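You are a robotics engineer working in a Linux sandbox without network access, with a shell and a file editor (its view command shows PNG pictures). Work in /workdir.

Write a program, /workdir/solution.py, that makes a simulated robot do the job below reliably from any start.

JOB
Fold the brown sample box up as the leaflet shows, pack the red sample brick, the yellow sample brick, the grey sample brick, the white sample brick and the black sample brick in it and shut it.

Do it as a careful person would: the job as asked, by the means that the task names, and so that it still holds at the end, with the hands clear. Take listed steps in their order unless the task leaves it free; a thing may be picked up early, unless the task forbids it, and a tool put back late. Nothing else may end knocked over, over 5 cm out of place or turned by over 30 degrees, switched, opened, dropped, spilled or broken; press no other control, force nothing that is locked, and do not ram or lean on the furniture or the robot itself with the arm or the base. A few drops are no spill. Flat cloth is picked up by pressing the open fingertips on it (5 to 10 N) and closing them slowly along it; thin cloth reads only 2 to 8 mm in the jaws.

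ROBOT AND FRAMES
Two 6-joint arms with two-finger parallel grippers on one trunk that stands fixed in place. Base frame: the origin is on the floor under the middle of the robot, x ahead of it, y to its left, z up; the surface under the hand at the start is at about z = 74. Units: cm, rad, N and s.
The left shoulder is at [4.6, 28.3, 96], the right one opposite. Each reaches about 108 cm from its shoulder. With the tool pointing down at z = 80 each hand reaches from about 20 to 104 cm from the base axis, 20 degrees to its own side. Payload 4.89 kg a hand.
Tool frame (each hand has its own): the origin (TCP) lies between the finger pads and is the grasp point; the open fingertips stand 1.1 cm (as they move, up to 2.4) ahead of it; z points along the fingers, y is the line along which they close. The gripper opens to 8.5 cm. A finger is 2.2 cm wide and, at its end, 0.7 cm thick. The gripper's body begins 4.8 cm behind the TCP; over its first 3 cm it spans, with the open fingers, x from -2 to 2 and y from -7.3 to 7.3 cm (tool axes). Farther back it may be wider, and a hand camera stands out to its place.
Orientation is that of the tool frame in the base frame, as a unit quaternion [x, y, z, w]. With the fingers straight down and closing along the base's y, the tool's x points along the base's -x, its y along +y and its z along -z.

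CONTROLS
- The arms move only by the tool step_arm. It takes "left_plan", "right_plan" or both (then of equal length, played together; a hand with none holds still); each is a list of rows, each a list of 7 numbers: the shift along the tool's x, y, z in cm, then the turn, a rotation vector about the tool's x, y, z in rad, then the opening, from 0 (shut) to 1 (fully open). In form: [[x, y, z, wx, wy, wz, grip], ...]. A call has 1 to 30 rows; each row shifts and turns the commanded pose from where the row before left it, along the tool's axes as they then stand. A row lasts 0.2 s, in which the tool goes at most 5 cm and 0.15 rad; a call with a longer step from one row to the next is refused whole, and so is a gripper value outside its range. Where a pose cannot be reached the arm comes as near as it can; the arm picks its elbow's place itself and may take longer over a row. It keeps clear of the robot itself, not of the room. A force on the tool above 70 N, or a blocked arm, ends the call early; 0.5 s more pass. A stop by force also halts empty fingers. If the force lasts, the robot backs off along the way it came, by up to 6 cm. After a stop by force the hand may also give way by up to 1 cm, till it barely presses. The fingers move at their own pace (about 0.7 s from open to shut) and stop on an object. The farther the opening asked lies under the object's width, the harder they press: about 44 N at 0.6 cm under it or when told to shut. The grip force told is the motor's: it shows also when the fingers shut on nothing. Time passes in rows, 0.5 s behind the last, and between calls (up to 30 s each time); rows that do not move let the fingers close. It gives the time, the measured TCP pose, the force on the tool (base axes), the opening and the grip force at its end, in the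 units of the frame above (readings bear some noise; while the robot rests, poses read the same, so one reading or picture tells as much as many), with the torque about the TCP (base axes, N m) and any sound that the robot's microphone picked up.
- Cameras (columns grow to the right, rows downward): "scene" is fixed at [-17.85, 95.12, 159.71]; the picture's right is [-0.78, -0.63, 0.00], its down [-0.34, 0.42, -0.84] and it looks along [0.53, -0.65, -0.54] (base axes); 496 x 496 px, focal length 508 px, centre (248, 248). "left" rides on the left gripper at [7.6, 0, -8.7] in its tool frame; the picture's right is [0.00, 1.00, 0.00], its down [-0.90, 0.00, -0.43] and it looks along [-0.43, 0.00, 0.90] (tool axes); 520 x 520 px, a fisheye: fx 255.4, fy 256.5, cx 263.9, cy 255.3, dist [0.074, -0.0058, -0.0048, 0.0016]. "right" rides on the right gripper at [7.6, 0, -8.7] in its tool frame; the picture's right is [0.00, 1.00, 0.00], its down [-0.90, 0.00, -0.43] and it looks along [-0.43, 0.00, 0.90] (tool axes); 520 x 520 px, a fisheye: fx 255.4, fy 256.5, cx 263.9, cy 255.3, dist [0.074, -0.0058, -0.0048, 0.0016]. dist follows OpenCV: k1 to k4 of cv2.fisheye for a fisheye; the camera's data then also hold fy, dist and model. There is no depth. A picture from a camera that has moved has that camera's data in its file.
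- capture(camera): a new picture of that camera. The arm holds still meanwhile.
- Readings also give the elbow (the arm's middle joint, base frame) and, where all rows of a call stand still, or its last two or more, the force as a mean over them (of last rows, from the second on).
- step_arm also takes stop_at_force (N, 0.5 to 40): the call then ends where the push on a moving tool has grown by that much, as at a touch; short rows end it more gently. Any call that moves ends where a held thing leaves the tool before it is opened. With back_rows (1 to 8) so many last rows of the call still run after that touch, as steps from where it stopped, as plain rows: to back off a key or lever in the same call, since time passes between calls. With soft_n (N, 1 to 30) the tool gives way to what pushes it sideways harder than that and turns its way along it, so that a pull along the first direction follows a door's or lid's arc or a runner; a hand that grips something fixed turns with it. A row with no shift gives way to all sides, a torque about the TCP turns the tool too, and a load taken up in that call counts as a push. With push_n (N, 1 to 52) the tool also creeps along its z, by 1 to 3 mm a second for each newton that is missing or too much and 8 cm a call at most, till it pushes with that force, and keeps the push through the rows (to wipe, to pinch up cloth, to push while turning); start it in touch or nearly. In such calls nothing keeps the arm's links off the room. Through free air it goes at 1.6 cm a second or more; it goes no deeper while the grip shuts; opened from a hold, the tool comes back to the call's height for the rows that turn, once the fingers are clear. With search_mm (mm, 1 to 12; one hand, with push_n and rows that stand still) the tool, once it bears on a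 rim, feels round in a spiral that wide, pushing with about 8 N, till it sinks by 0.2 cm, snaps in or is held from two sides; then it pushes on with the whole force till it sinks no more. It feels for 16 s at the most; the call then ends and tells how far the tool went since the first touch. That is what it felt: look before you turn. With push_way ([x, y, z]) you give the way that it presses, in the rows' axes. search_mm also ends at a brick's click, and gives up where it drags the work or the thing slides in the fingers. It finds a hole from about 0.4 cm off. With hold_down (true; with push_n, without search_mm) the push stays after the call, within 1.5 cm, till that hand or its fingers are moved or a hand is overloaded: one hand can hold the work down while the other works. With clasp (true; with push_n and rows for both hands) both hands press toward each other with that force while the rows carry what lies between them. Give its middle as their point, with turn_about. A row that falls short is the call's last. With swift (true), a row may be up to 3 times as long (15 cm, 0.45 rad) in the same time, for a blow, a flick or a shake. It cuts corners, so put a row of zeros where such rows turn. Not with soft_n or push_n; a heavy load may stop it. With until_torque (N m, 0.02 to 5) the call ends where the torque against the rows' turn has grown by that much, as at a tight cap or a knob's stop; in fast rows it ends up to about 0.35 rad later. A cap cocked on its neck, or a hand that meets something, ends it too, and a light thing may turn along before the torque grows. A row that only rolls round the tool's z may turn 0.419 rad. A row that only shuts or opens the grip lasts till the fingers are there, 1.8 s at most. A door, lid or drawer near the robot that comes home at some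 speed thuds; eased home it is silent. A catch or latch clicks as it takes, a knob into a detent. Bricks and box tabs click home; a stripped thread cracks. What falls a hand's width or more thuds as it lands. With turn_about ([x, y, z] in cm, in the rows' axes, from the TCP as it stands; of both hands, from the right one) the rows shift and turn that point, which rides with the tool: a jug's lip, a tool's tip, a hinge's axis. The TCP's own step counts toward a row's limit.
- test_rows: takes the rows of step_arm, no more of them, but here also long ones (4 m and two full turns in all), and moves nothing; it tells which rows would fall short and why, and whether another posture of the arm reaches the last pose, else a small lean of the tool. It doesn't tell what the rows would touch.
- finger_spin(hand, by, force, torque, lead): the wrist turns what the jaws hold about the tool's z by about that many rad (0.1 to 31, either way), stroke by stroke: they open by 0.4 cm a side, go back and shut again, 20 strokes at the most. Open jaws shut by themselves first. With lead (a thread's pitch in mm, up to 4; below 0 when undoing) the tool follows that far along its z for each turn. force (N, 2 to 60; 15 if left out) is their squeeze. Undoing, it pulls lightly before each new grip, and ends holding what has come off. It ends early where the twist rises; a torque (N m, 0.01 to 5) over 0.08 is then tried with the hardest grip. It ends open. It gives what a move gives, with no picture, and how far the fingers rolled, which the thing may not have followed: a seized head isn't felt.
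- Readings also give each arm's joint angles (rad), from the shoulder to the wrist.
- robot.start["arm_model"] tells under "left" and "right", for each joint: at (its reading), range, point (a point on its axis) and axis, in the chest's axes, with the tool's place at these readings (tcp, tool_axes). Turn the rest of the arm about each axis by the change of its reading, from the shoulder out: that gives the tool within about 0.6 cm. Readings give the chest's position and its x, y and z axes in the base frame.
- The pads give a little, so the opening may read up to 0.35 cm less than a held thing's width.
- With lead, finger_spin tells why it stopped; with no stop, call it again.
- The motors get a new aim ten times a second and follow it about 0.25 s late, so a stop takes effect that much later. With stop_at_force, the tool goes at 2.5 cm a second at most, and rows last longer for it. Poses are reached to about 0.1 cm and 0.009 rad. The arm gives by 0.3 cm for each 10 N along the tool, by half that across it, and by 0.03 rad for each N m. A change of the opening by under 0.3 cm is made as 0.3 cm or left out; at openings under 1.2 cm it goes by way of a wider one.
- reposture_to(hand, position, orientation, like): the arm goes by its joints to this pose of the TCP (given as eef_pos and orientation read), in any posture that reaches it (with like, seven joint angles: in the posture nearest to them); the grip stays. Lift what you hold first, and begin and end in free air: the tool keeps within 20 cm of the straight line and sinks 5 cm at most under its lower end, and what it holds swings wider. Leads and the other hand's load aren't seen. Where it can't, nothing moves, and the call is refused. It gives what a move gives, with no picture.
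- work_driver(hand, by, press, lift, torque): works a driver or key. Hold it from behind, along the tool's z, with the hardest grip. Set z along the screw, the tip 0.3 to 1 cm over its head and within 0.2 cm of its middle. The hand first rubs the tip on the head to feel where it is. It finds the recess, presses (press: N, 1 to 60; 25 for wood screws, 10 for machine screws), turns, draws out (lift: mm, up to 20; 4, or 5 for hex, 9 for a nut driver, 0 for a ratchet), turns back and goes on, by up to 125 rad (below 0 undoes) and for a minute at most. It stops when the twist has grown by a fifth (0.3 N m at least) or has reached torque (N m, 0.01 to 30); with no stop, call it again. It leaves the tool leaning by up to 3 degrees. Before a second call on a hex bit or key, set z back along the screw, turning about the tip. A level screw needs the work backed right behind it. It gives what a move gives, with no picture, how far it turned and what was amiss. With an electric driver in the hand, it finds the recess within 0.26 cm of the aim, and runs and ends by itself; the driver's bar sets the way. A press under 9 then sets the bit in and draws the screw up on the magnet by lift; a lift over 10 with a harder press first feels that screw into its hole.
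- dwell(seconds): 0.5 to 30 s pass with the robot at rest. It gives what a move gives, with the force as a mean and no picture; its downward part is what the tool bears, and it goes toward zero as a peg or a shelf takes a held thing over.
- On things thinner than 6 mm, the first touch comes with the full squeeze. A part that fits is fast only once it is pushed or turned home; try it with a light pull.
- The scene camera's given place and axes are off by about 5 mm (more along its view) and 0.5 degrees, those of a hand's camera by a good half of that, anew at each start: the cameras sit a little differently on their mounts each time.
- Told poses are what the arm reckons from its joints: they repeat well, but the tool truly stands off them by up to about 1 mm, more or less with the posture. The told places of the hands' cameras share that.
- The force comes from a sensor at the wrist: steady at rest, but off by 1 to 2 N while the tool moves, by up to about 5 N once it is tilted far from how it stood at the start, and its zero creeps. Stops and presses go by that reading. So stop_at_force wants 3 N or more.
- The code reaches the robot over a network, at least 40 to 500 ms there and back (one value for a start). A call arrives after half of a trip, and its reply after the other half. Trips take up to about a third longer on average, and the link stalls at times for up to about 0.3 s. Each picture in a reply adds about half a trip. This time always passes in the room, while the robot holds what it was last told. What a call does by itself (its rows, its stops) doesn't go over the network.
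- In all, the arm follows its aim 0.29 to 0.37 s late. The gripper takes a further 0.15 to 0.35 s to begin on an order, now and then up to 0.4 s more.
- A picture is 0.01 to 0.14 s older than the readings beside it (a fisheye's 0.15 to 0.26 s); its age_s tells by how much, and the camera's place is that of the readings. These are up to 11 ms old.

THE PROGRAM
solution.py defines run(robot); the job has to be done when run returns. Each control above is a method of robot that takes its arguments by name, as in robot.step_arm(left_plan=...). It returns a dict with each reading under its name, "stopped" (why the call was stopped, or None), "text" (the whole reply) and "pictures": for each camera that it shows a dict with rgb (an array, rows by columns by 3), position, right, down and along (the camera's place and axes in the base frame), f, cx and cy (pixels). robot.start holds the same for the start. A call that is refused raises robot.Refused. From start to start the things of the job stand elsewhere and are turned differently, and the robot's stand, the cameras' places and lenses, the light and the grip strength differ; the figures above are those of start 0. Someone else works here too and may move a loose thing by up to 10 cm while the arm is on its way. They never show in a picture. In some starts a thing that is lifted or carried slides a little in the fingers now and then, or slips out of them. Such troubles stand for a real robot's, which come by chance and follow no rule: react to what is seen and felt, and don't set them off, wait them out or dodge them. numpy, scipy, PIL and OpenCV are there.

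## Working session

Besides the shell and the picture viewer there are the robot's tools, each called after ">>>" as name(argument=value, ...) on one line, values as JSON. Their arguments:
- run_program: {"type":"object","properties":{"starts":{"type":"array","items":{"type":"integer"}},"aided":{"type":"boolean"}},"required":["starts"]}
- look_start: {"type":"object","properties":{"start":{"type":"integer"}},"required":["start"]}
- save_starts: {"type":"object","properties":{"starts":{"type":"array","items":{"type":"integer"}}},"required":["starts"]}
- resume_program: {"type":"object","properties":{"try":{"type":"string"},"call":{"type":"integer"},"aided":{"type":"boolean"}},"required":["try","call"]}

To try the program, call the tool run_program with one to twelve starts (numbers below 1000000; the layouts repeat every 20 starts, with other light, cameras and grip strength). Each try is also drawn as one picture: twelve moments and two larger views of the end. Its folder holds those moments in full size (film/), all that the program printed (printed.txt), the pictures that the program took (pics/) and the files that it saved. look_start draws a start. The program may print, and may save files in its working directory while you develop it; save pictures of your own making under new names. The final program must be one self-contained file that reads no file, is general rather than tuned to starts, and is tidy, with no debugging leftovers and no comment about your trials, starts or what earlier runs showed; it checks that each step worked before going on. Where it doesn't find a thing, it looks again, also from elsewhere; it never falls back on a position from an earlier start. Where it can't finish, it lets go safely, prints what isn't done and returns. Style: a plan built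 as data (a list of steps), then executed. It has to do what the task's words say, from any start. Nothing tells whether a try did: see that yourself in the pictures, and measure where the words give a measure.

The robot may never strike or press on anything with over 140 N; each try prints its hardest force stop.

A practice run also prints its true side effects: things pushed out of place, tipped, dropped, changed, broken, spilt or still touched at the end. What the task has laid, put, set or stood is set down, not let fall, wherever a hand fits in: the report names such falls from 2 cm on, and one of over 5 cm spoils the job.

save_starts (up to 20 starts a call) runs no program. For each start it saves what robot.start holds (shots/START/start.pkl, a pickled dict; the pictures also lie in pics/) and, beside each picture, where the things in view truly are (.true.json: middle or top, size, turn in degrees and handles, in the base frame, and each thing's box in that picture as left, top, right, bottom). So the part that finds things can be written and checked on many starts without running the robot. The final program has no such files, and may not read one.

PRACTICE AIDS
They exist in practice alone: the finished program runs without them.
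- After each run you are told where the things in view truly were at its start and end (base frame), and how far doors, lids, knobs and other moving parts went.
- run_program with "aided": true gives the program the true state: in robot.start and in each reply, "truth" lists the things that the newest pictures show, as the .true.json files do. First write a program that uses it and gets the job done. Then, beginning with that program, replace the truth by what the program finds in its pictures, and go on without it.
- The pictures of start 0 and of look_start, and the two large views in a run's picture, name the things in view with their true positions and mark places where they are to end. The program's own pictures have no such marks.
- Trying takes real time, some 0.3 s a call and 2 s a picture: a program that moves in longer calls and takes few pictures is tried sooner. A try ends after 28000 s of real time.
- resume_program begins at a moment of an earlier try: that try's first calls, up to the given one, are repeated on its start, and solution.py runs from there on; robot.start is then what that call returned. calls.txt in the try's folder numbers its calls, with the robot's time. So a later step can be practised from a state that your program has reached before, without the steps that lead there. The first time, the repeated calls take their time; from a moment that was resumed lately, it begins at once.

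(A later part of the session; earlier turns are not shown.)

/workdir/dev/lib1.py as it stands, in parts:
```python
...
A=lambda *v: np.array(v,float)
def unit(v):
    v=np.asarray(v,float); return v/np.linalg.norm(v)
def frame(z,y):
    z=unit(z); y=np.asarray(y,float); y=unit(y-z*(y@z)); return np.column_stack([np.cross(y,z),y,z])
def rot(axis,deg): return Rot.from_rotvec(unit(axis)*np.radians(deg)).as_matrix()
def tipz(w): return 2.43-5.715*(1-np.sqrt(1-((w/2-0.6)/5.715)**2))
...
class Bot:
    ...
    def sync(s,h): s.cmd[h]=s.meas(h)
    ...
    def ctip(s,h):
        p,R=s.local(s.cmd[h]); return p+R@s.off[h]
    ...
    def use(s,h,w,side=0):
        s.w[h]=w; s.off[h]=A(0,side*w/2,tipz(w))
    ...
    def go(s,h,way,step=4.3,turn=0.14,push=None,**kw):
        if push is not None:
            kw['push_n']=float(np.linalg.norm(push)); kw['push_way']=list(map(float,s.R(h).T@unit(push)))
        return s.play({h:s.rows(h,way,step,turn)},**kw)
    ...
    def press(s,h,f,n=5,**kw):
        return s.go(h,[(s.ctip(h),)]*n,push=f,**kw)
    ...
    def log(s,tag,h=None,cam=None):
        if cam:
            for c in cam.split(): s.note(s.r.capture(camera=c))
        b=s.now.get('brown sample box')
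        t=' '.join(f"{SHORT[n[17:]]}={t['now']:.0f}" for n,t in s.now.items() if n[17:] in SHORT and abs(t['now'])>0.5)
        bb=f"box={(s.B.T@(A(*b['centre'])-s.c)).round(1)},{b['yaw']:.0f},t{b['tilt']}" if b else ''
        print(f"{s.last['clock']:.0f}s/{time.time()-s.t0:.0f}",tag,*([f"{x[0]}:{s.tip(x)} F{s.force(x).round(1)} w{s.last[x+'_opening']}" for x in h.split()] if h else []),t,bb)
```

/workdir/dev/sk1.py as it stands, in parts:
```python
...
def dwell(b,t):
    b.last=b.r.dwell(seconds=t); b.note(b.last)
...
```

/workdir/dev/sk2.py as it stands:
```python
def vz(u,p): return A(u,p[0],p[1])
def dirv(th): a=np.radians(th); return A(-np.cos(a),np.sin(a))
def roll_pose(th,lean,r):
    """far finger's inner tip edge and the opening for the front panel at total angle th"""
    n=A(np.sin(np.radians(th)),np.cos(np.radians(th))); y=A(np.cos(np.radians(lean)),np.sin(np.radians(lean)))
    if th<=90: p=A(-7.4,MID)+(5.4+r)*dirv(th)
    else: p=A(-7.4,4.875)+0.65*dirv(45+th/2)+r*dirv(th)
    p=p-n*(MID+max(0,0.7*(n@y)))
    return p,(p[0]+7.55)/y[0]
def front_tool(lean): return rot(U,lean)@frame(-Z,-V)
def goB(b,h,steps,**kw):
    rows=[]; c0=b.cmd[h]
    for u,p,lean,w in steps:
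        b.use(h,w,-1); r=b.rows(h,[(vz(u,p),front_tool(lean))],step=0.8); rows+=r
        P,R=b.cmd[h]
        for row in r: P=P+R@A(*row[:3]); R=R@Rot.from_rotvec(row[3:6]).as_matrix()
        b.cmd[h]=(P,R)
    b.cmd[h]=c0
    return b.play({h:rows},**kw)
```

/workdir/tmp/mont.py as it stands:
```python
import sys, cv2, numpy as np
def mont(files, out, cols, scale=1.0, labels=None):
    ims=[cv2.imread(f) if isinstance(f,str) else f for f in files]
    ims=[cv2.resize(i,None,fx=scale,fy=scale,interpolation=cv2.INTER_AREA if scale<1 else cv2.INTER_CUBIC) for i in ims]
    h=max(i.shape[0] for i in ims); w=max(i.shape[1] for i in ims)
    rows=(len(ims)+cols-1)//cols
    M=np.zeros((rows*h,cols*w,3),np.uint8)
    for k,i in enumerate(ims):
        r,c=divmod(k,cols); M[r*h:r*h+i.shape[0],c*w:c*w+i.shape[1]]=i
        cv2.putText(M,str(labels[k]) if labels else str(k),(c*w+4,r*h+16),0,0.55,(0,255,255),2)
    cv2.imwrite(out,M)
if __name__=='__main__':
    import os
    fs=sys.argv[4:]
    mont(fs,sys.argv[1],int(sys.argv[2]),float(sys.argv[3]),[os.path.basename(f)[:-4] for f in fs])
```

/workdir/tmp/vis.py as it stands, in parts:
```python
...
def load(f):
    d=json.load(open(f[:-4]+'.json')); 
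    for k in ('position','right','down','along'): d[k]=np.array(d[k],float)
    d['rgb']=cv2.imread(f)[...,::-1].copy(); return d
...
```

>>> resume_program(try="018_start3", call=90, aided=true)

```text
start 3: the program ran to its end; ended at 238 s after 13 calls; force stops 0; side effects: sample box left side is still touched; picture: runs/019_start3/film.png
truly, at the start (base frame, cm): brown sample box middle [48.6, -4.0, 74.1], turned -88.0 degrees; red sample brick middle [54.6, -27.9, 74.9], turned 36.0 degrees; brown sample box inside top [48.8, -4.0, 74.3], turned -88.0 degrees; yellow sample brick middle [44.5, -26.2, 74.9], turned 2.0 degrees; grey sample brick middle [63.9, -21.0, 74.9], turned -35.0 degrees; white sample brick middle [55.2, 24.6, 74.9], turned 44.0 degrees; black sample brick middle [46.6, 21.9, 74.9], turned -162.0 degrees; leaflet middle [76.5, 35.3, 87.3], turned -101.0 degrees; brown sample box left lid wing middle [67.6, 7.6, 74.1], turned to 0.0 degrees (shut 90.0, open 0.0); brown sample box left back ear middle [57.9, 8.3, 74.1], turned to 0.0 degrees (shut 90.0, open 0.0); brown sample box right back ear middle [58.7, -15.7, 74.1], turned to 0.0 degrees (shut 90.0, open 0.0); brown sample box right side middle [49.0, -16.0, 74.1], turned to 0.0 degrees (shut 90.0, open 0.0); brown sample box left side middle [48.2, 8.0, 74.1], turned to 0.0 degrees (shut 90.0, open 0.0); brown sample box right lid wing middle [68.3, -14.4, 74.1], turned to 0.0 degrees (shut 90.0, open 0.0); brown sample box lid middle [67.6, -3.4, 74.1], turned to 0.0 degrees (shut 90.0, open 0.0); brown sample box right front ear middle [39.0, -16.4, 74.1], turned to -0.0 degrees (shut 90.0, open 0.0)
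truly, at the end (base frame, cm): brown sample box middle [48.8, -3.9, 74.2], turned -88.0 degrees; red sample brick middle [54.6, -27.9, 74.9], turned 36.0 degrees; brown sample box inside top [49.0, -3.9, 74.3], turned -88.0 degrees; yellow sample brick middle [44.5, -26.2, 74.9], turned 2.0 degrees; grey sample brick middle [63.9, -21.0, 74.9], turned -35.0 degrees; white sample brick middle [55.2, 24.6, 74.9], turned 44.0 degrees; black sample brick middle [46.6, 21.9, 74.9], turned -162.0 degrees; brown sample box left side middle [48.5, 5.7, 76.5], turned to 90.1 degrees (shut 90.0, open 0.0); brown sample box left back ear middle [56.8, 3.6, 76.5], turned to 63.9 degrees (shut 90.0, open 0.0); brown sample box left front ear middle [41.5, 2.6, 76.5], turned to 89.6 degrees (shut 90.0, open 0.0); brown sample box wall top middle [41.7, -4.1, 78.9], turned to 78.8 degrees (shut 90.0, open 0.0); brown sample box back wall middle [58.6, -3.6, 74.2], turned to -0.0 degrees (shut 90.0, open 0.0); brown sample box inner wall middle [42.1, -4.1, 76.7], turned to 100.1 degrees (shut 90.0, open 0.0); brown sample box front wall middle [41.4, -4.2, 76.5], turned to 89.5 degrees (shut 90.0, open 0.0); brown sample box right front ear middle [41.9, -10.9, 76.6], turned to 89.6 degrees (shut 90.0, open 0.0); brown sample box left lid wing middle [67.8, 7.6, 74.2], turned to 0.0 degrees (shut 90.0, open 0.0)
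truly, parts that move: brown sample box left lid wing turns from 90 (shut) to 0 (open) degrees: 0 at the start, 0 to 0 on the way, 0 at the end; brown sample box left back ear turns from 90 (shut) to 0 (open) degrees: 0 at the start, 0 to 64 on the way, 63.9 at the end; brown sample box right back ear turns from 90 (shut) to 0 (open) degrees: 0 at the start, 0 to 63.6 on the way, 63.6 at the end; brown sample box right side turns from 90 (shut) to 0 (open) degrees: 0 at the start, 0 to 90.3 on the way, 88.6 at the end; brown sample box left side turns from 90 (shut) to 0 (open) degrees: 0 at the start, 0 to 90.3 on the way, 90.1 at the end; brown sample box right lid wing turns from 90 (shut) to 0 (open) degrees: 0 at the start, 0 to 0 on the way, 0 at the end; brown sample box lid turns from 90 (shut) to 0 (open) degrees: 0 at the start, 0 to 0 on the way, 0 at the end; brown sample box right front ear turns from 90 (shut) to 0 (open) degrees: -0 at the start, -0 to 98 on the way, 89.6 at the end
218s/2  r:[-0.01 -4.43  3.62] F[-3.6 -1.1  5. ] w3.68 Wt=98 Ls=90 Fw=89 Iw=16 LBe=64 RFe=91 LFe=90 Rs=90 box=[-0.1 -0.1  0.2],-88,t0
220s/6 w3.5 r:[ 0.08 -4.36  2.59] F[-1.4 -0.4  4. ] w3.64 Wt=98 Iw=32 Fw=89 Ls=90 LBe=64 RFe=91 LFe=90 Rs=90 box=[-0.2 -0.1  0.1],-88,t0
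222s/9 w3.5 r:[ 0.06 -4.2   1.47] F[-0.5  0.9  3.6] w3.6 Iw=42 Wt=98 Fw=89 Ls=90 RFe=90 LBe=64 LFe=90 Rs=90 box=[-0.2 -0.1  0.2],-88,t0
223s/13 w3.4 r:[ 0.07 -4.28  0.36] F[ 0.4 -0.4  2.7] w3.48 Iw=48 Fw=89 Ls=90 Wt=98 RFe=90 LBe=64 LFe=90 Rs=90 box=[-0.2 -0.2  0.2],-88,t0
225s/18 w2.6 r:[ 0.11 -5.04  0.28] F[ 0.   0.5 -0.5] w2.72 Iw=61 Fw=89 Ls=90 Wt=97 RFe=90 LBe=64 LFe=90 Rs=90 box=[-0.2 -0.1  0.2],-88,t0
227s/21 w1.9 r:[ 0.07 -5.66  0.3 ] F[-0.7  4.1  0.1] w2.52 Iw=66 Fw=89 Ls=90 Wt=94 RFe=90 LBe=64 LFe=90 Rs=90 box=[-0.2 -0.3  0.2],-89,t0
228s/24 w1.3 r:[ 0.05 -6.24  0.39] F[-0.2  3.5  1. ] w2.08 Iw=85 Fw=89 Ls=90 Wt=82 RFe=90 LBe=64 LFe=90 Rs=89 box=[-0.2 -0.3  0.2],-89,t0
230s/28 w0.6 r:[ 0.07 -6.72  0.37] F[-0.1  2.9  1.7] w1.6 Iw=99 Fw=89 Ls=90 Wt=73 RFe=90 LBe=64 LFe=90 Rs=89 box=[-0.2 -0.2  0.2],-89,t0
233s/34  r:[ 0.08 -6.83  0.33] F[0.6 0.1 2.7] w0.92 Iw=109 Fw=90 Ls=90 Wt=71 RFe=90 LBe=64 LFe=90 Rs=89 box=[-0.1  0.   0.2],-88,t0
234s/37 rel r:[-0.   -7.04  0.51] F[-0.1  0.5 -0.5] w1.36 Iw=102 Fw=90 Ls=90 Wt=77 RFe=90 LBe=64 LFe=90 Rs=89 box=[-0.2 -0.1  0.2],-88,t0
237s/45 end r:[-0.06 -7.07 13.9 ] F[-0.1  0.8 -0.5] w3.96 Ls=90 LBe=64 LFe=90 Wt=79 Iw=100 Fw=90 RFe=90 box=[-0.2 -0.1  0.2],-88,t0
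```

```bash
cd /workdir; python3 -c "
import pickle,pprint
d=pickle.load(open('shots/3/start.pkl','rb'))
print([k for k in d]); pprint.pprint(d['arm_model'],width=200,compact=True); print(d['text'])
"
```

```text
['stopped', 'text', 'clock', 'left_eef_pos', 'left_orientation', 'left_contact_force', 'left_ft_torque', 'left_opening', 'left_finger_force', 'left_joint angles', 'left_elbow', 'right_eef_pos', 'right_orientation', 'right_contact_force', 'right_ft_torque', 'right_opening', 'right_finger_force', 'right_joint angles', 'right_elbow', 'chest position', 'chest axes', 'pictures', 'arm_model']
{'left': {'at': [0.08919, 0.32079, 0.0, 1.60658, 1.92824, 1.57062, 0.08919],
          'axis': [[0.0, 0.0, -1.0], [0.0891, 0.996, 0.0], [0.0, 0.0, 0.0], [0.0891, 0.996, 0.0], [-0.0891, -0.996, 0.0], [0.996, -0.0891, 0.0009], [-0.0009, 0.0002, 1.0]],
          'point': [[6.0, 42.0, 0.0], [4.77, 28.25, 0.0], [4.77, 28.25, 0.0], [19.29, 40.11, 40.33], [55.87, 36.84, 26.65], [54.74, 24.19, 26.65], [64.71, 23.29, 16.66]],
          'range': [[-2.96706, 2.96706], [-1.65806, 1.95477], [0.0, 0.0], [0.03491, 2.86234], [-1.15192, 4.76475], [-2.96706, 2.96706], [-3.05433, 3.05433]],
          'slides': [False, False, False, False, False, False, False],
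          'tcp': [64.72, 23.29, 2.45],
          'tool_axes': [[-1.0, 0.0, -0.0009], [0.0, 1.0, -0.0002], [0.0009, -0.0002, -1.0]]},
 'right': {'at': [0.05463, 0.07627, 0.0, 1.73625, 1.81218, 1.57062, 0.05463],
           'axis': [[0.0, 0.0, 1.0], [-0.0546, 0.9985, 0.0], [0.0, 0.0, 0.0], [-0.0546, 0.9985, 0.0], [0.0546, -0.9985, 0.0], [-0.9985, -0.0546, 0.0004], [-0.0004, 0.0001, -1.0]],
           'point': [[6.0, -42.0, 0.0], [5.25, -28.22, 0.0], [5.25, -28.22, 0.0], [9.19, -41.12, 42.38], [47.2, -39.05, 32.99], [46.5, -26.37, 32.99], [56.49, -25.82, 22.99]],
           'range': [[-2.96706, 2.96706], [-1.65806, 1.95477], [0.0, 0.0], [0.03491, 2.86234], [-1.15192, 4.76475], [-2.96706, 2.96706], [-3.05433, 3.05433]],
           'slides': [False, False, False, False, False, False, False],
           'tcp': [56.48, -25.82, 8.79],
           'tool_axes': [[-1.0, 0.0, 0.0004], [0.0, 1.0, 0.0001], [-0.0004, 0.0001, -1.0]]}}
clock: 0.0
left_eef_pos: [64.73, 23.3, 98.44]
left_orientation: [0.0, 1.0, 0.0, 0.0]
left_contact_force: [0.0, 0.0, 0.0]
left_ft_torque: [0.0, 0.0, 0.0]
left_opening: 8.52
left_finger_force: 0.1
left_joint angles: [0.089, 0.321, 0.0, 1.607, 1.929, 1.571, 0.089]
left_elbow: [19.31, 40.11, 136.32]
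right_eef_pos: [56.49, -25.83, 104.78]
right_orientation: [0.0, 1.0, 0.0, 0.0]
right_contact_force: [0.0, 0.0, 0.0]
right_ft_torque: [0.0, 0.0, 0.0]
right_opening: 8.52
right_finger_force: 0.1
right_joint angles: [0.054, 0.077, 0.0, 1.737, 1.812, 1.571, 0.054]
right_elbow: [9.21, -41.1, 138.42]
chest position: [0.01, 0.01, 95.99]
chest axes: [[1.0, 0.0, 0.0], [0.0, 1.0, 0.0], [0.0, 0.0, 1.0]]
```

```bash
cd /workdir; tail -4 runs/019_start3/calls.txt; cat >> dev/sk2.py <<'EOF'
def lidframe(beta,lam=0):
    """hinge point of the lid, its length direction and inner normal"""
    a=np.radians(beta); c=np.radians(beta+lam)
    return A(0,7.4+4.75*np.cos(a),MID+4.75*np.sin(a)),A(0,np.cos(c),np.sin(c)),A(0,-np.sin(c),np.cos(c))
def raise_lid(b,H,h,G,RH,sg):
    b.off[H]=A(0,0,2.4); b.w[H]=0
    b.go(H,[(G+Z*1.9,rot(U,9)@RH)],step=1)
    R=rot(V,45*sg)@frame(-Z,-U); b.use(h,0)
    b.go(h,[(A(sg*17,19,12),R),(A(sg*16,20,0.8),R),(A(sg*12,20,0.8),R)]); b.log('under',h,cam=h)
    b.go(H,[(G,RH)],step=1); b.log('lower',H)
    def P(be):
        o,s,n=lidframe(be); dep=1+min(1,be/45)
        return o+s*(8.25)-n*((1.25+dep)*np.cos(np.radians(be))+1.2*np.sin(np.radians(be)))+U*sg*(13-dep)
    for bs in ((15,25,35,45),(55,65,75),(85,92,98)):
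        b.go(h,[(P(x),) for x in bs],step=1.5); b.log('lid%d'%bs[-1],h)
    dwell(b,3); b.log('held',h)
    b.go(h,[(P(x),) for x in (80,65,50)]+[(P(50)+U*sg*6,)],step=2.5); b.log('free',h)
def wing_pose(beta,sg,a,tau=45,r=1.7,sv=8.6,back=0):
    o,s,n=lidframe(beta); a=np.radians(a); t=np.radians(tau)
    e=np.cos(a)*U*sg+np.sin(a)*n; d=np.cos(t)*s+np.sin(t)*e; x=np.cos(t)*e-np.sin(t)*s
    return o+U*sg*9.22+s*sv+e*r+d*back,frame(-d,np.cross(-d,x))
def wing(b,h,sg,beta,top=130):
    b.use(h,6); b.off[h]=A(0,0,2.4)
    b.go(h,[wing_pose(beta,sg,0,back=7),wing_pose(beta,sg,0)]); b.log('at wing',h,cam=h)
    b.go(h,[(*wing_pose(beta,sg,0),0)]*4); b.log('clamp',h)
    for aa in ((15,30,45,60),(75,90,100),(110,120,top)):
        b.go(h,[wing_pose(beta,sg,a) for a in aa]); b.log('wing%d'%aa[-1],h)
    dwell(b,4); b.log('held',h,cam='scene')
    b.go(h,[wing_pose(beta,sg,a) for a in (110,95,80)])
    b.go(h,[(*wing_pose(beta,sg,80),3)]*3+[wing_pose(beta,sg,80,back=8)]); b.log('free',h)
def flap_pose(beta,sg,a,r=1.0,back=0):
    o,s,n=lidframe(beta); a=np.radians(a)
    d=np.cos(a)*s+np.sin(a)*n
    return o+s*13.7+d*(r+back),frame(-d,np.cross(-d,U*sg))
def flap(b,h,sg,beta,low=35,top=135):
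    b.use(h,6); b.off[h]=A(0,0,2.4)
    b.go(h,[flap_pose(beta,sg,0,back=7),flap_pose(beta,sg,0)]); b.log('at flap',h,cam=h)
    b.go(h,[(*flap_pose(beta,sg,0),0)]*4); b.log('clamp',h)
    def W(a): return flap_pose(beta+(low-beta)*min(1,a/100),sg,a)
    for aa in ((15,30,45,60),(75,90,100),(110,120,top)):
        b.go(h,[W(a) for a in aa]); b.log('flap%d'%aa[-1],h)
    dwell(b,4); b.log('held',h,cam='scene')
    b.go(h,[flap_pose(be,sg,a) for be,a in ((low,115),(low+5,100),(low+10,82))])
    b.go(h,[(*flap_pose(low+10,sg,82),3)]*3+[flap_pose(low+10,sg,82,back=8)]); b.log('free',h)
def ang(b,n): return b.T['brown sample box '+n]['now']
EOF
cat > dev/e15.py <<'EOF'
def run(robot):
    b=Bot(robot)
    b.c=A(48.8,-3.9,74)
    H='left'; h='right'
    b.use(H,0); b.use(h,0)
    b.go(h,[(A(0,-7.07,6.5),)]*4+[(A(0,-7.07,5.3),)]); b.log('',h,cam='right')
    b.press(h,(0,0,-15),8); b.log('seat',h); print(b.last['text'][-300:],[k for k in b.last])
    b.sync(h); b.go(h,[(A(0,-7,14),)]); b.sync(h); b.log('seated',h)
    b.off[H]=A(0,0,2.4); G=b.ctip(H); RH=b.R(H)
    b.go(h,[(A(12,0,16),)])
    raise_lid(b,H,h,G,RH,1)
    b.log('',cam='right')
    wing(b,h,1,54)
    b.go(h,[(A(6,18,30),frame(-Z,-U))])
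    flap(b,h,1,52)
    b.log('end',cam='right scene')
EOF
cat dev/lib1.py dev/sk1.py dev/sk2.py dev/e15.py > solution.py
```

```text
100 234.4 s step_arm
101 237.1 s step_arm
102 237.4 s capture
103 237.9 s capture
```

>>> resume_program(try="019_start3", call=101, aided=true)

```text
start 3: the program ran to its end; ended at 314 s after 38 calls; force stops 0; side effects: sample box is still touched; sample box left side is still touched; picture: runs/020_start3/film.png
truly, at the start (base frame, cm): brown sample box middle [48.6, -4.0, 74.1], turned -88.0 degrees; red sample brick middle [54.6, -27.9, 74.9], turned 36.0 degrees; brown sample box inside top [48.8, -4.0, 74.3], turned -88.0 degrees; yellow sample brick middle [44.5, -26.2, 74.9], turned 2.0 degrees; grey sample brick middle [63.9, -21.0, 74.9], turned -35.0 degrees; white sample brick middle [55.2, 24.6, 74.9], turned 44.0 degrees; black sample brick middle [46.6, 21.9, 74.9], turned -162.0 degrees; leaflet middle [76.5, 35.3, 87.3], turned -101.0 degrees; brown sample box left lid wing middle [67.6, 7.6, 74.1], turned to 0.0 degrees (shut 90.0, open 0.0); brown sample box left back ear middle [57.9, 8.3, 74.1], turned to 0.0 degrees (shut 90.0, open 0.0); brown sample box right back ear middle [58.7, -15.7, 74.1], turned to 0.0 degrees (shut 90.0, open 0.0); brown sample box right side middle [49.0, -16.0, 74.1], turned to 0.0 degrees (shut 90.0, open 0.0); brown sample box left side middle [48.2, 8.0, 74.1], turned to 0.0 degrees (shut 90.0, open 0.0); brown sample box right lid wing middle [68.3, -14.4, 74.1], turned to 0.0 degrees (shut 90.0, open 0.0); brown sample box lid middle [67.6, -3.4, 74.1], turned to 0.0 degrees (shut 90.0, open 0.0); brown sample box right front ear middle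 [39.0, -16.4, 74.1], turned to -0.0 degrees (shut 90.0, open 0.0)
truly, at the end (base frame, cm): brown sample box middle [48.8, -3.9, 74.2], turned -88.0 degrees; red sample brick middle [54.6, -27.9, 74.9], turned 36.0 degrees; brown sample box inside top [49.0, -3.9, 74.3], turned -88.0 degrees; yellow sample brick middle [44.5, -26.2, 74.9], turned 2.0 degrees; grey sample brick middle [63.9, -21.0, 74.9], turned -35.0 degrees; white sample brick middle [55.2, 24.6, 74.9], turned 44.0 degrees; black sample brick middle [46.6, 21.9, 74.9], turned -162.0 degrees; brown sample box left side middle [48.5, 5.8, 76.6], turned to 90.0 degrees (shut 90.0, open 0.0); brown sample box left back ear middle [56.8, 3.6, 76.5], turned to 64.0 degrees (shut 90.0, open 0.0); brown sample box left front ear middle [41.5, 2.6, 76.5], turned to 89.6 degrees (shut 90.0, open 0.0); brown sample box back wall middle [58.6, -3.6, 74.2], turned to -0.5 degrees (shut 90.0, open 0.0); brown sample box inner wall middle [42.1, -4.1, 76.6], turned to 95.4 degrees (shut 90.0, open 0.0); brown sample box wall top middle [41.7, -4.1, 78.9], turned to 83.7 degrees (shut 90.0, open 0.0); brown sample box front wall middle [41.4, -4.1, 76.5], turned to 89.4 degrees (shut 90.0, open 0.0); brown sample box left lid wing middle [66.1, 7.6, 78.9], turned to 0.0 degrees (shut 90.0, open 0.0); brown sample box right back ear middle [57.3, -11.0, 76.6], turned to 63.5 degrees (shut 90.0, open 0.0)
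truly, parts that move: brown sample box left lid wing turns from 90 (shut) to 0 (open) degrees: 0 at the start, 0 to 0 on the way, 0 at the end; brown sample box left back ear turns from 90 (shut) to 0 (open) degrees: 0 at the start, 0 to 64 on the way, 64 at the end; brown sample box right back ear turns from 90 (shut) to 0 (open) degrees: 0 at the start, 0 to 63.5 on the way, 63.5 at the end; brown sample box right side turns from 90 (shut) to 0 (open) degrees: 0 at the start, 0 to 90.3 on the way, 88.9 at the end; brown sample box left side turns from 90 (shut) to 0 (open) degrees: 0 at the start, 0 to 91.4 on the way, 90 at the end; brown sample box right lid wing turns from 90 (shut) to 0 (open) degrees: 0 at the start, 0 to 7.7 on the way, 1.4 at the end; brown sample box lid turns from 90 (shut) to 0 (open) degrees: 0 at the start, -0.3 to 41.7 on the way, 41.7 at the end; brown sample box right front ear turns from 90 (shut) to 0 (open) degrees: -0 at the start, -0 to 91.5 on the way, 89.6 at the end
0 Bw=-1 Iw=95 Wt=84 Fw=89 box=[0.  0.  0.2],-88,t0
266s/54  Ls=90 LBe=64 Rw=1 LFe=90 Bw=-1 Iw=95 Wt=84 Fw=89 box=[0.  0.  0.2],-88,t0
270s/63 at wing r:[10.74 15.27 10.74] F[0.1 2.1 0. ] w6.01 Ls=90 LBe=64 Rw=1 LFe=90 Bw=-1 Iw=95 Wt=84 RBe=64 Fw=89 box=[0.  0.  0.2],-88,t0
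273s/66 clamp r:[10.77 15.26 10.74] F[0.1 2.1 0. ] w0.0 Ls=90 LBe=64 Rw=1 LFe=90 Bw=-1 Iw=95 Wt=84 RBe=64 Fw=89 box=[0.  0.  0.2],-88,t0
276s/71 wing60 r:[ 9.93 14.14 11.61] F[ 0.   0.1 -0.6] w0.0 Ls=90 LBe=64 LFe=90 Rw=1 Bw=-1 Iw=95 RBe=64 Wt=84 Fw=89 box=[0.  0.  0.2],-88,t0
278s/75 wing100 r:[ 8.79 13.89 11.71] F[-0.5 -1.  -0.9] w0.0 Ls=90 LBe=64 LFe=90 Rw=1 Bw=-1 RBe=64 Iw=95 Lid=42 Wt=84 box=[0.  0.  0.2],-88,t0
280s/79 wing130 r:[ 7.91 14.22 11.49] F[-1.3 -0.6 -1.2] w0.0 Ls=90 LBe=64 LFe=90 Rw=1 Lid=42 RBe=64 Bw=-1 Iw=95 box=[0.  0.  0.2],-88,t0
284s/86 held r:[ 7.92 14.21 11.5 ] F[-1.3 -1.3 -1.3] w0.0 Ls=90 LBe=64 LFe=90 Rw=1 Lid=42 RBe=64 Bw=-1 Iw=95 box=[0.  0.  0.2],-88,t0
290s/94 free r:[10.33 12.78 19.48] F[-0.4 -0.4 -0.7] w3.0 Ls=90 LBe=64 LFe=90 Bw=-1 Iw=95 Wt=84 Fw=89 Rw=1 box=[0.  0.  0.2],-88,t0
   TEXT right hand out of reach, approached as far as the arm can: row 10 (row 10: joint 3 at its end (1 is at the shoulder); short by 0.9 cm and 0.105 rad)
294s/103 at flap r:[ 1.15 22.39 22.67] F[ 0.3  2.5 -0.5] w6.01 Ls=90 LBe=64 LFe=90 Iw=95 Wt=84 Fw=89 box=[0.  0.  0.2],-88,t0
297s/107 clamp r:[ 1.17 22.33 22.68] F[0.2 2.6 0. ] w0.0 Ls=90 LBe=64 LFe=90 Iw=95 Wt=84 Fw=89 box=[0.  0.  0.2],-88,t0
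299s/112 flap60 r:[ 1.94 24.   20.91] F[-1.5 -2.4 -0.5] w0.0 Ls=90 LBe=64 LFe=90 Iw=95 Wt=84 Fw=89 box=[0.  0.  0.2],-88,t0
   TEXT right hand out of reach, approached as far as the arm can: row 5 (row 5: the arm would meet the other arm; short by 0.3 cm and 0.07 rad)
301s/115 flap100 r:[ 2.34 24.73 19.55] F[-4.1 -4.7 -1.5] w0.0 Ls=90 LBe=64 LFe=90 Iw=95 Wt=84 Fw=89 box=[0.  0.  0.2],-88,t0
   TEXT right hand out of reach, approached as far as the arm can: row 1 (row 1: the arm would meet the other arm; short by 0.3 cm and 0.087 rad)
302s/117 flap135 r:[ 2.32 24.73 19.54] F[-3.8 -5.  -1.1] w0.0 Ls=90 LBe=64 LFe=90 Iw=95 Wt=84 Fw=89 box=[0.  0.  0.2],-88,t0
307s/125 held r:[ 2.32 24.73 19.54] F[-4.1 -4.9 -1.4] w0.0 Ls=90 LBe=64 LFe=90 Iw=95 Wt=84 Fw=89 box=[0.  0.  0.2],-88,t0
312s/134 free r:[ 1.32 25.3  30.99] F[-0.5  0.1 -0.5] w3.0 Ls=90 LBe=64 LFe=90 Iw=95 Wt=84 Fw=89 RBe=64 box=[0.  0.  0.2],-88,t0
312s/137 end Ls=90 LBe=64 LFe=90 Iw=95 Wt=84 Fw=89 RBe=64 box=[0.  0.  0.2],-88,t0
```

```bash
cd /workdir; head -24 runs/020_start3/printed.txt | cut -c1-330; ls runs/020_start3/pics/*.png; python3 tmp/mont.py tmp/a.png 4 0.8 $(ls runs/020_start3/pics/*.png | sed -n '1,8p')
```

```text
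239s/6  r:[ 0.04 -7.09  5.31] F[-0.1  0.3 -0.1] w0.0 Ls=90 Wt=79 Iw=100 Fw=90 LBe=64 RFe=90 LFe=90 Rs=89 box=[0.  0.  0.2],-88,t0
   TEXT heard: click, click
242s/10 seat r:[ 0.02 -6.96  4.98] F[ 2.4 -0.2 15.2] w0.0 Ls=90 Wt=84 Iw=96 Fw=90 LBe=64 RFe=91 LFe=90 Rs=89 box=[0.  0.  0.2],-88,t0
1.9
right_joint angles: [0.553, 0.368, 0.0, 2.077, 2.443, 1.573, -1.051]
right_elbow: [18.61, -33.4, 135.71]
right joints allow a turn about the tool's z of: [4.014, -1.92]
chest position: [-0.01, 0.01, 95.99]
chest axes: [[1.0, 0.0, 0.0002], [0.0, 1.0, 0.0], [-0.0002, 0.0, 1.0]]
heard: click, click ['stopped', 'text', 'clock', 'left_eef_pos', 'left_orientation', 'left_contact_force', 'left_mean force', 'left_ft_torque', 'left_opening', 'left_finger_force', 'left_joint angles', 'left_elbow', 'right_eef_pos', 'right_orientation', 'right_contact_force', 'right_mean force', 'right_ft_torque', 'right_opening
244s/13 seated r:[ 0.07 -7.07 13.53] F[-0.7  0.6 -0.9] w0.0 Ls=90 LBe=64 LFe=90 Wt=84 Iw=95 Fw=89 RFe=90 box=[0.  0.  0.2],-88,t0
251s/27 under r:[11.81 19.94  0.56] F[-0.4  0.8 -0.5] w0.0 Ls=90 LBe=64 LFe=90 Bw=-1 Iw=95 Wt=84 Fw=89 box=[0.  0.1 1.7],-88,t9
253s/30 lower l:[-9.58  2.1   0.45] F[-1.2  0.   1.3] w0.33 Ls=90 Rw=6 LBe=64 LFe=90 Bw=5 Iw=95 RBe=64 Wt=84 Fw=89 box=[0.1 0.1 0.5],-88,t2
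255s/34 lid45 r:[10.91 18.76  6.89] F[ 2.2  0.8 -2.5] w0.0 Ls=91 Rw=8 LBe=64 LFe=90 RBe=64 Bw=3 Iw=95 Wt=84 Fw=89 box=[0.1 0.3 1.1],-87,t5
257s/38 lid75 r:[10.87 12.73 11.99] F[-0.3  1.6 -0.9] w0.0 Ls=90 Rw=3 LBe=64 LFe=90 Bw=5 RBe=64 Iw=95 box=[-0.  -0.1  0.3],-89,t1
260s/42 lid98 r:[10.86  6.34 12.95] F[-0.9  1.1  0. ] w0.0 Ls=90 LBe=64 LFe=90 Bw=-1 Iw=95 RBe=64 Wt=84 Fw=89 Rs=89 box=[0.  0.  0.2],-89,t0
263s/47 held r:[10.84  6.34 12.96] F[-1.2  0.8 -0.2] w0.0 Ls=90 LBe=64 LFe=90 Bw=-1 Iw=95 RBe=64 Wt=84 Fw=89 Rs=89 box=[0.  0.  0.2],-89,t0
266s/52 free r:[16.83 18.06  7.95] F[-0.8  0.4 -0.6] w0.0 Ls=90 LBe=64 Rw=1 LFe=90 Bw=-1 Iw=95 Wt=84 Fw=89 box=[0.  0.  0.2],-88,t0
266s/54  Ls=90 LBe=64 Rw=1 LFe=90 Bw=-1 Iw=95 Wt=84 Fw=89 box=[0.  0.  0.2],-88,t0
270s/63 at wing r:[10.74 15.27 10.74] F[0.1 2.1 0. ] w6.01 Ls=90 LBe=64 Rw=1 LFe=90 Bw=-1 Iw=95 Wt=84 RBe=64 Fw=89 box=[0.  0.  0.2],-88,t0
273s/66 clamp r:[10.77 15.26 10.74] F[0.1 2.1 0. ] w0.0 Ls=90 LBe=64 Rw=1 LFe=90 Bw=-1 Iw=95 Wt=84 RBe=64 Fw=89 box=[0.  0.  0.2],-88,t0
276s/71 wing60 r:[ 9.93 14.14 11.61] F[ 0.   0.1 -0.6] w0.0 Ls=90 LBe=64 LFe=90 Rw=1 Bw=-1 Iw=95 RBe=64 Wt=84 Fw=89 box=[0.  0.  0.2],-88,t0
278s/75 wing100 r:[ 8.79 13.89 11.71] F[-0.5 -1.  -0.9] w0.0 Ls=90 LBe=64 LFe=90 Rw=1 Bw=-1 RBe=64 Iw=95 Lid=42 Wt=84 box=[0.  0.  0.2],-88,t0
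280s/79 wing130 r:[ 7.91 14.22 11.49] F[-1.3 -0.6 -1.2] w0.0 Ls=90 LBe=64 LFe=90 Rw=1 Lid=42 RBe=64 Bw=-1 Iw=95 box=[0.  0.  0.2],-88,t0
runs/020_start3/pics/137_right.png
runs/020_start3/pics/144_right.png
runs/020_start3/pics/152_right.png
runs/020_start3/pics/155_right.png
runs/020_start3/pics/162_scene.png
runs/020_start3/pics/167_right.png
runs/020_start3/pics/174_scene.png
runs/020_start3/pics/177_right.png
runs/020_start3/pics/178_scene.png
```

View /workdir/tmp/a.png

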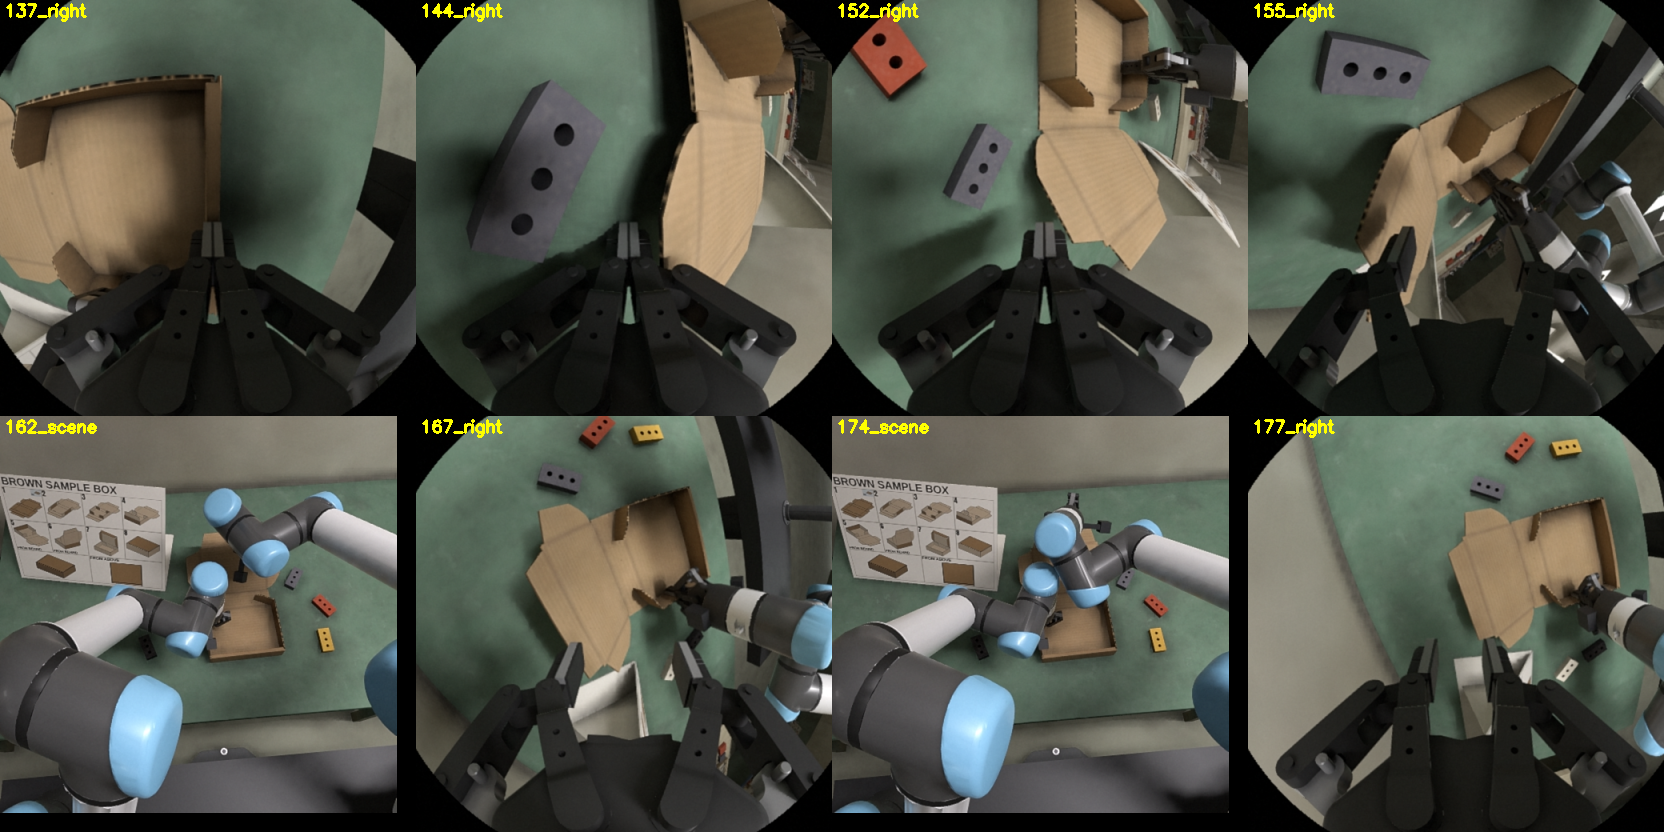

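```bash
cd /workdir; sed -n 100,108p runs/020_start3/calls.txt; cat >> dev/sk2.py <<'EOF'
def ear(b,h,sg,e,top=160,start=-20):
    R=frame(-Z,-U); side=sg
    def at(a,r=3.6):
        s,c=np.sin(np.radians(a)),np.cos(np.radians(a))
        d=r*s-0.125*c-0.3*(1-min(1,max(0,a-100)/40))-(0.9 if a<80 else 0.9*max(0,(100-a)/20))
        return A(sg*(9.65-d),e*(7.2+r*c+0.125*s+1.1*min(1,max(s*2,(a-60)/30))),2.4)
    b.use(h,6.0,side)
    b.go(h,[(at(start)+Z*8,R),(at(start),R)])
    b.go(h,[(at(a),) for a in range(start+10,121,10)],step=0.8); b.log('ear swept',h)
    for a,g in ((135,0.7),(150,0.2),(top,0)):
        p=at(a); w=9.65-abs(p[0])+0.125+g
        b.use(h,w,side); b.go(h,[(p,)]*2,step=0.8); b.log('ear %d'%a,h)
    dwell(b,5); b.log('ear held',h)
    b.sync(h); b.use(h,4.0,-side); p=A(sg*10.0,p[1],2.4); b.go(h,[(p,)]*3+[(p+Z*6,)],step=1.2); b.log('ear done')
def pinch(b,H,sg,v=2.0):
    RH=frame(-Z,-U); b.use(H,3,0); b.off[H]=A(0,0,2.4); G=A(sg*9.65,v,1.0)
    b.go(H,[(G+Z*9,RH)]); b.sync(H); b.go(H,[(G,RH)]+[(G,RH,0)]*4); b.log('pinch',H)
    return G,RH
def letgo(b,H):
    b.sync(H); t=b.ctip(H); b.go(H,[(t,None,3)]*3+[(t+Z*10,)]); b.sync(H)
def brick(b,h,name,u):
    t=b.T[name+' sample brick']; p=b.B.T@(A(*t['centre'])-b.c); y=b.B.T@rot(Z,t['yaw'])@U
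    x0=b.R(h)[:,0]; want=U if h=='right' else -U
    if np.cross(y,-Z)@unit(want-V)<0: y=-y
    R=frame(-Z,y); b.use(h,8.5); b.off[h]=A(0,0,tipz(6.4)); p[2]=0.35
    b.go(h,[(p+Z*9,R),(p,R)]); b.go(h,[(p,R,5)]*3); b.log('grip',h)
    b.go(h,[(p+Z*7,R)]); 
    if name=='red': dwell(b,1); b.log('weigh',h)
    q=A(u,0.2,0.65); R=frame(-Z,np.cross(-Z,want))
    b.go(h,[(q+Z*7,R),(q,R)]); b.log('down',h)
    b.go(h,[(q,R,7.6)]*3+[(q+Z*9,R)])
    if name=='red': dwell(b,1); b.log('empty',h)
EOF
cat > dev/e16.py <<'EOF'
def run(robot):
    b=Bot(robot)
    b.c=A(48.8,-3.9,74)
    b.use('left',0); b.use('right',0); b.log('',cam='right')
    b.go('right',[(A(12,4,14),frame(-Z,-U))])
    ear(b,'right',1,1,start=30)
    G,RH=pinch(b,'right',1)
    letgo(b,'left'); b.log('',cam='left')
    ear(b,'left',-1,1,start=30)
    raise_lid(b,'right','left',G,RH,-1)
    b.go('left',[(A(-22,5,20),frame(-Z,-U))]); b.log('',cam='left')
    letgo(b,'right')
    for n,u in (('red',0),('yellow',3.45),('grey',6.9)): brick(b,'right',n,u)
    b.go('right',[(A(25,0,20),)])
    for n,u in (('white',-3.45),('black',-6.9)): brick(b,'left',n,u)
    b.go('left',[(A(-25,0,20),)]); b.log('packed',cam='scene')
EOF
cat dev/lib1.py dev/sk1.py dev/sk2.py dev/e16.py > solution.py
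```

```text
100 234.4 s step_arm
101 237.1 s step_arm
102 239.2 s step_arm
103 239.5 s capture
104 242.2 s step_arm
105 243.7 s step_arm
106 245.4 s step_arm
107 246.7 s step_arm
108 251.2 s step_arm
```

>>> resume_program(try="020_start3", call=105, aided=true)

```text
start 3: the program ran to its end; ended at 383 s after 62 calls; force stops 0; side effects: none; picture: runs/021_start3/film.png
truly, at the start (base frame, cm): brown sample box middle [48.6, -4.0, 74.1], turned -88.0 degrees; red sample brick middle [54.6, -27.9, 74.9], turned 36.0 degrees; brown sample box inside top [48.8, -4.0, 74.3], turned -88.0 degrees; yellow sample brick middle [44.5, -26.2, 74.9], turned 2.0 degrees; grey sample brick middle [63.9, -21.0, 74.9], turned -35.0 degrees; white sample brick middle [55.2, 24.6, 74.9], turned 44.0 degrees; black sample brick middle [46.6, 21.9, 74.9], turned -162.0 degrees; leaflet middle [76.5, 35.3, 87.3], turned -101.0 degrees; brown sample box left lid wing middle [67.6, 7.6, 74.1], turned to 0.0 degrees (shut 90.0, open 0.0); brown sample box left back ear middle [57.9, 8.3, 74.1], turned to 0.0 degrees (shut 90.0, open 0.0); brown sample box right back ear middle [58.7, -15.7, 74.1], turned to 0.0 degrees (shut 90.0, open 0.0); brown sample box right side middle [49.0, -16.0, 74.1], turned to 0.0 degrees (shut 90.0, open 0.0); brown sample box left side middle [48.2, 8.0, 74.1], turned to 0.0 degrees (shut 90.0, open 0.0); brown sample box right lid wing middle [68.3, -14.4, 74.1], turned to 0.0 degrees (shut 90.0, open 0.0); brown sample box lid middle [67.6, -3.4, 74.1], turned to 0.0 degrees (shut 90.0, open 0.0); brown sample box right front ear middle [39.0, -16.4, 74.1], turned to -0.0 degrees (shut 90.0, open 0.0)
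truly, at the end (base frame, cm): brown sample box middle [48.8, -3.9, 74.1], turned -88.0 degrees; red sample brick middle [49.0, -3.8, 75.2], turned 2.0 degrees; brown sample box inside top [49.0, -3.9, 74.3], turned -88.0 degrees; yellow sample brick middle [49.1, -7.3, 75.2], turned 2.0 degrees; grey sample brick middle [49.2, -10.8, 75.2], turned 2.0 degrees; white sample brick middle [48.8, -0.5, 75.2], turned 2.0 degrees; black sample brick middle [48.7, 3.0, 75.2], turned -178.0 degrees; brown sample box right side middle [49.1, -13.5, 76.5], turned to 90.7 degrees (shut 90.0, open 0.0); brown sample box left side middle [48.5, 5.7, 76.5], turned to 90.7 degrees (shut 90.0, open 0.0); brown sample box right lid wing middle [65.9, -14.4, 81.5], turned to 0.0 degrees (shut 90.0, open 0.0); brown sample box left lid wing middle [65.2, 7.6, 81.5], turned to 0.7 degrees (shut 90.0, open 0.0); brown sample box right back ear middle [56.0, -10.7, 76.5], turned to 92.9 degrees (shut 90.0, open 0.0); brown sample box left back ear middle [55.4, 3.3, 76.5], turned to 94.6 degrees (shut 90.0, open 0.0); brown sample box wall top middle [41.7, -4.2, 78.9], turned to 83.7 degrees (shut 90.0, open 0.0); brown sample box inner wall middle [42.1, -4.2, 76.6], turned to 95.4 degrees (shut 90.0, open 0.0); brown sample box front wall middle [41.4, -4.2, 76.5], turned to 89.4 degrees (shut 90.0, open 0.0)
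truly, parts that move: brown sample box left lid wing turns from 90 (shut) to 0 (open) degrees: 0 at the start, 0 to 5.9 on the way, 0.7 at the end; brown sample box left back ear turns from 90 (shut) to 0 (open) degrees: 0 at the start, 0 to 160.5 on the way, 94.6 at the end; brown sample box right back ear turns from 90 (shut) to 0 (open) degrees: 0 at the start, 0 to 157.6 on the way, 92.9 at the end; brown sample box right side turns from 90 (shut) to 0 (open) degrees: 0 at the start, 0 to 91.7 on the way, 90.7 at the end; brown sample box left side turns from 90 (shut) to 0 (open) degrees: 0 at the start, 0 to 90.7 on the way, 90.7 at the end; brown sample box right lid wing turns from 90 (shut) to 0 (open) degrees: 0 at the start, 0 to 0.1 on the way, 0 at the end; brown sample box lid turns from 90 (shut) to 0 (open) degrees: 0 at the start, -0.3 to 8.9 on the way, 0 at the end; brown sample box right front ear turns from 90 (shut) to 0 (open) degrees: -0 at the start, -0 to 90.7 on the way, 89.6 at the end
e=95 box=[0.  0.  0.5],-89,t2
301s/68 lid45 l:[-11.15  18.8    7.04] F[-6.3  0.6 -1. ] w0.0 Rs=92 Lw=5 RBe=93 Bw=32 Iw=95 Wt=84 Fw=89 LBe=95 Lid=9 box=[-0.1  0.3  0.8],-90,t4
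303s/71 lid75 l:[-11.09  12.73  12.11] F[-4.5  1.1  0. ] w0.0 Rs=92 Lw=4 RBe=93 Bw=65 Iw=95 Wt=84 LBe=95 Lid=9 Fw=89 box=[-0.  -0.1  0.6],-87,t3
305s/74 lid98 l:[-11.2    6.37  13.14] F[-6.7  4.2  1.9] w0.0 Rs=92 Lw=6 RBe=93 Bw=84 Iw=95 LBe=95 Lid=7 Wt=84 Fw=89 box=[ 0.4 -1.1  0.5],-82,t2
309s/78 held l:[-11.18   6.36  13.13] F[-6.2  3.8  1.7] w0.0 Rs=92 Lw=6 RBe=93 Bw=84 Iw=95 LBe=95 Lid=7 Wt=84 Fw=89 box=[ 0.4 -1.2  0.5],-82,t2
312s/82 free l:[-17.1   18.02   8.07] F[-3.8  0.3  1.3] w0.0 Rs=91 RBe=93 Lw=1 Bw=39 Iw=95 Wt=84 Fw=89 LBe=95 box=[0.  0.  0.3],-88,t1
314s/86  Rs=91 RBe=93 Bw=39 Iw=95 Wt=84 Fw=89 LBe=95 box=[0.  0.  0.3],-88,t1
324s/93 grip r:[24.24  4.91  0.41] F[-0.8  0.3  0.2] w6.36 Rs=91 RBe=93 Lw=1 Ls=91 Bw=38 LBe=95 Iw=95 Wt=84 box=[0.  0.  0.1],-88,t0
327s/97 weigh r:[24.23  4.92  7.38] F[-0.6  0.3 -0.9] w6.36 Rs=91 RBe=93 Lw=1 Ls=91 LBe=95 Bw=38 Wt=84 box=[0.  0.  0.1],-88,t0
329s/100 down r:[-0.09  0.2   0.72] F[-0.  -0.5  3.2] w6.36 Iw=95 Fw=89 Wt=84 Bw=38 Ls=91 LBe=95 Rs=91 RBe=93 box=[0.  0.  0.1],-88,t0
334s/104 empty r:[-0.05  0.16  9.6 ] F[-0.8  0.2 -0.8] w7.6 Wt=84 Iw=95 Fw=89 Ls=91 LBe=95 Rs=91 RBe=93 Bw=38 box=[0.  0.  0.1],-88,t0
339s/108 grip r:[22.11 -5.14  0.42] F[-0.5 -0.3  0.2] w6.36 Rs=91 RBe=93 Lw=1 Iw=95 Fw=89 Wt=84 Ls=91 LBe=95 box=[0.  0.  0.1],-88,t0
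342s/112 down r:[3.37 0.24 0.7 ] F[-0.5  0.6  1.5] w6.36 Rs=91 RBe=93 Iw=95 Fw=89 Wt=84 Bw=38 LBe=95 Ls=91 box=[0.  0.  0.1],-88,t0
349s/119 grip r:[17.66 14.52  0.41] F[-0.1 -0.3  0.6] w6.36 RBe=93 Rs=91 Bw=38 Lw=1 Ls=91 LBe=95 box=[0.  0.  0.1],-88,t0
353s/123 down r:[6.94 0.12 0.68] F[-0.1 -1.4  3.4] w6.36 Rs=91 RBe=93 Iw=95 Fw=89 Wt=84 Bw=38 LBe=95 Ls=91 box=[0.  0.  0.1],-88,t0
362s/130 grip l:[-28.31   7.24   0.36] F[-0.3  0.6  0.1] w6.36 Ls=91 Lw=1 LBe=95 Rs=91 RBe=93 Bw=38 box=[0.  0.  0.1],-88,t0
366s/134 down l:[-3.44  0.18  0.73] F[-0.2  0.4 -0.2] w6.36 Ls=91 LBe=95 Iw=95 Fw=89 Wt=84 Bw=38 RBe=93 Rs=91 box=[0.  0.  0.1],-88,t0
374s/141 grip l:[-25.86  -1.37   0.35] F[-0.1  0.5  0.7] w6.36 Ls=91 LBe=95 Lw=1 Rs=91 Iw=95 Fw=89 Wt=84 RBe=93 box=[0.  0.  0.1],-88,t0
378s/146 down l:[-6.87  0.2   0.72] F[-0.2  0.7 -0.3] w6.36 Ls=91 LBe=95 Iw=95 Fw=89 Wt=84 Bw=38 RBe=93 Rs=91 Lw=1 box=[0.  0.  0.1],-88,t0
382s/150 packed Rs=91 Ls=91 Lw=1 RBe=93 LBe=95 Wt=84 Iw=95 Fw=89 box=[0.  0.  0.1],-88,t0
```

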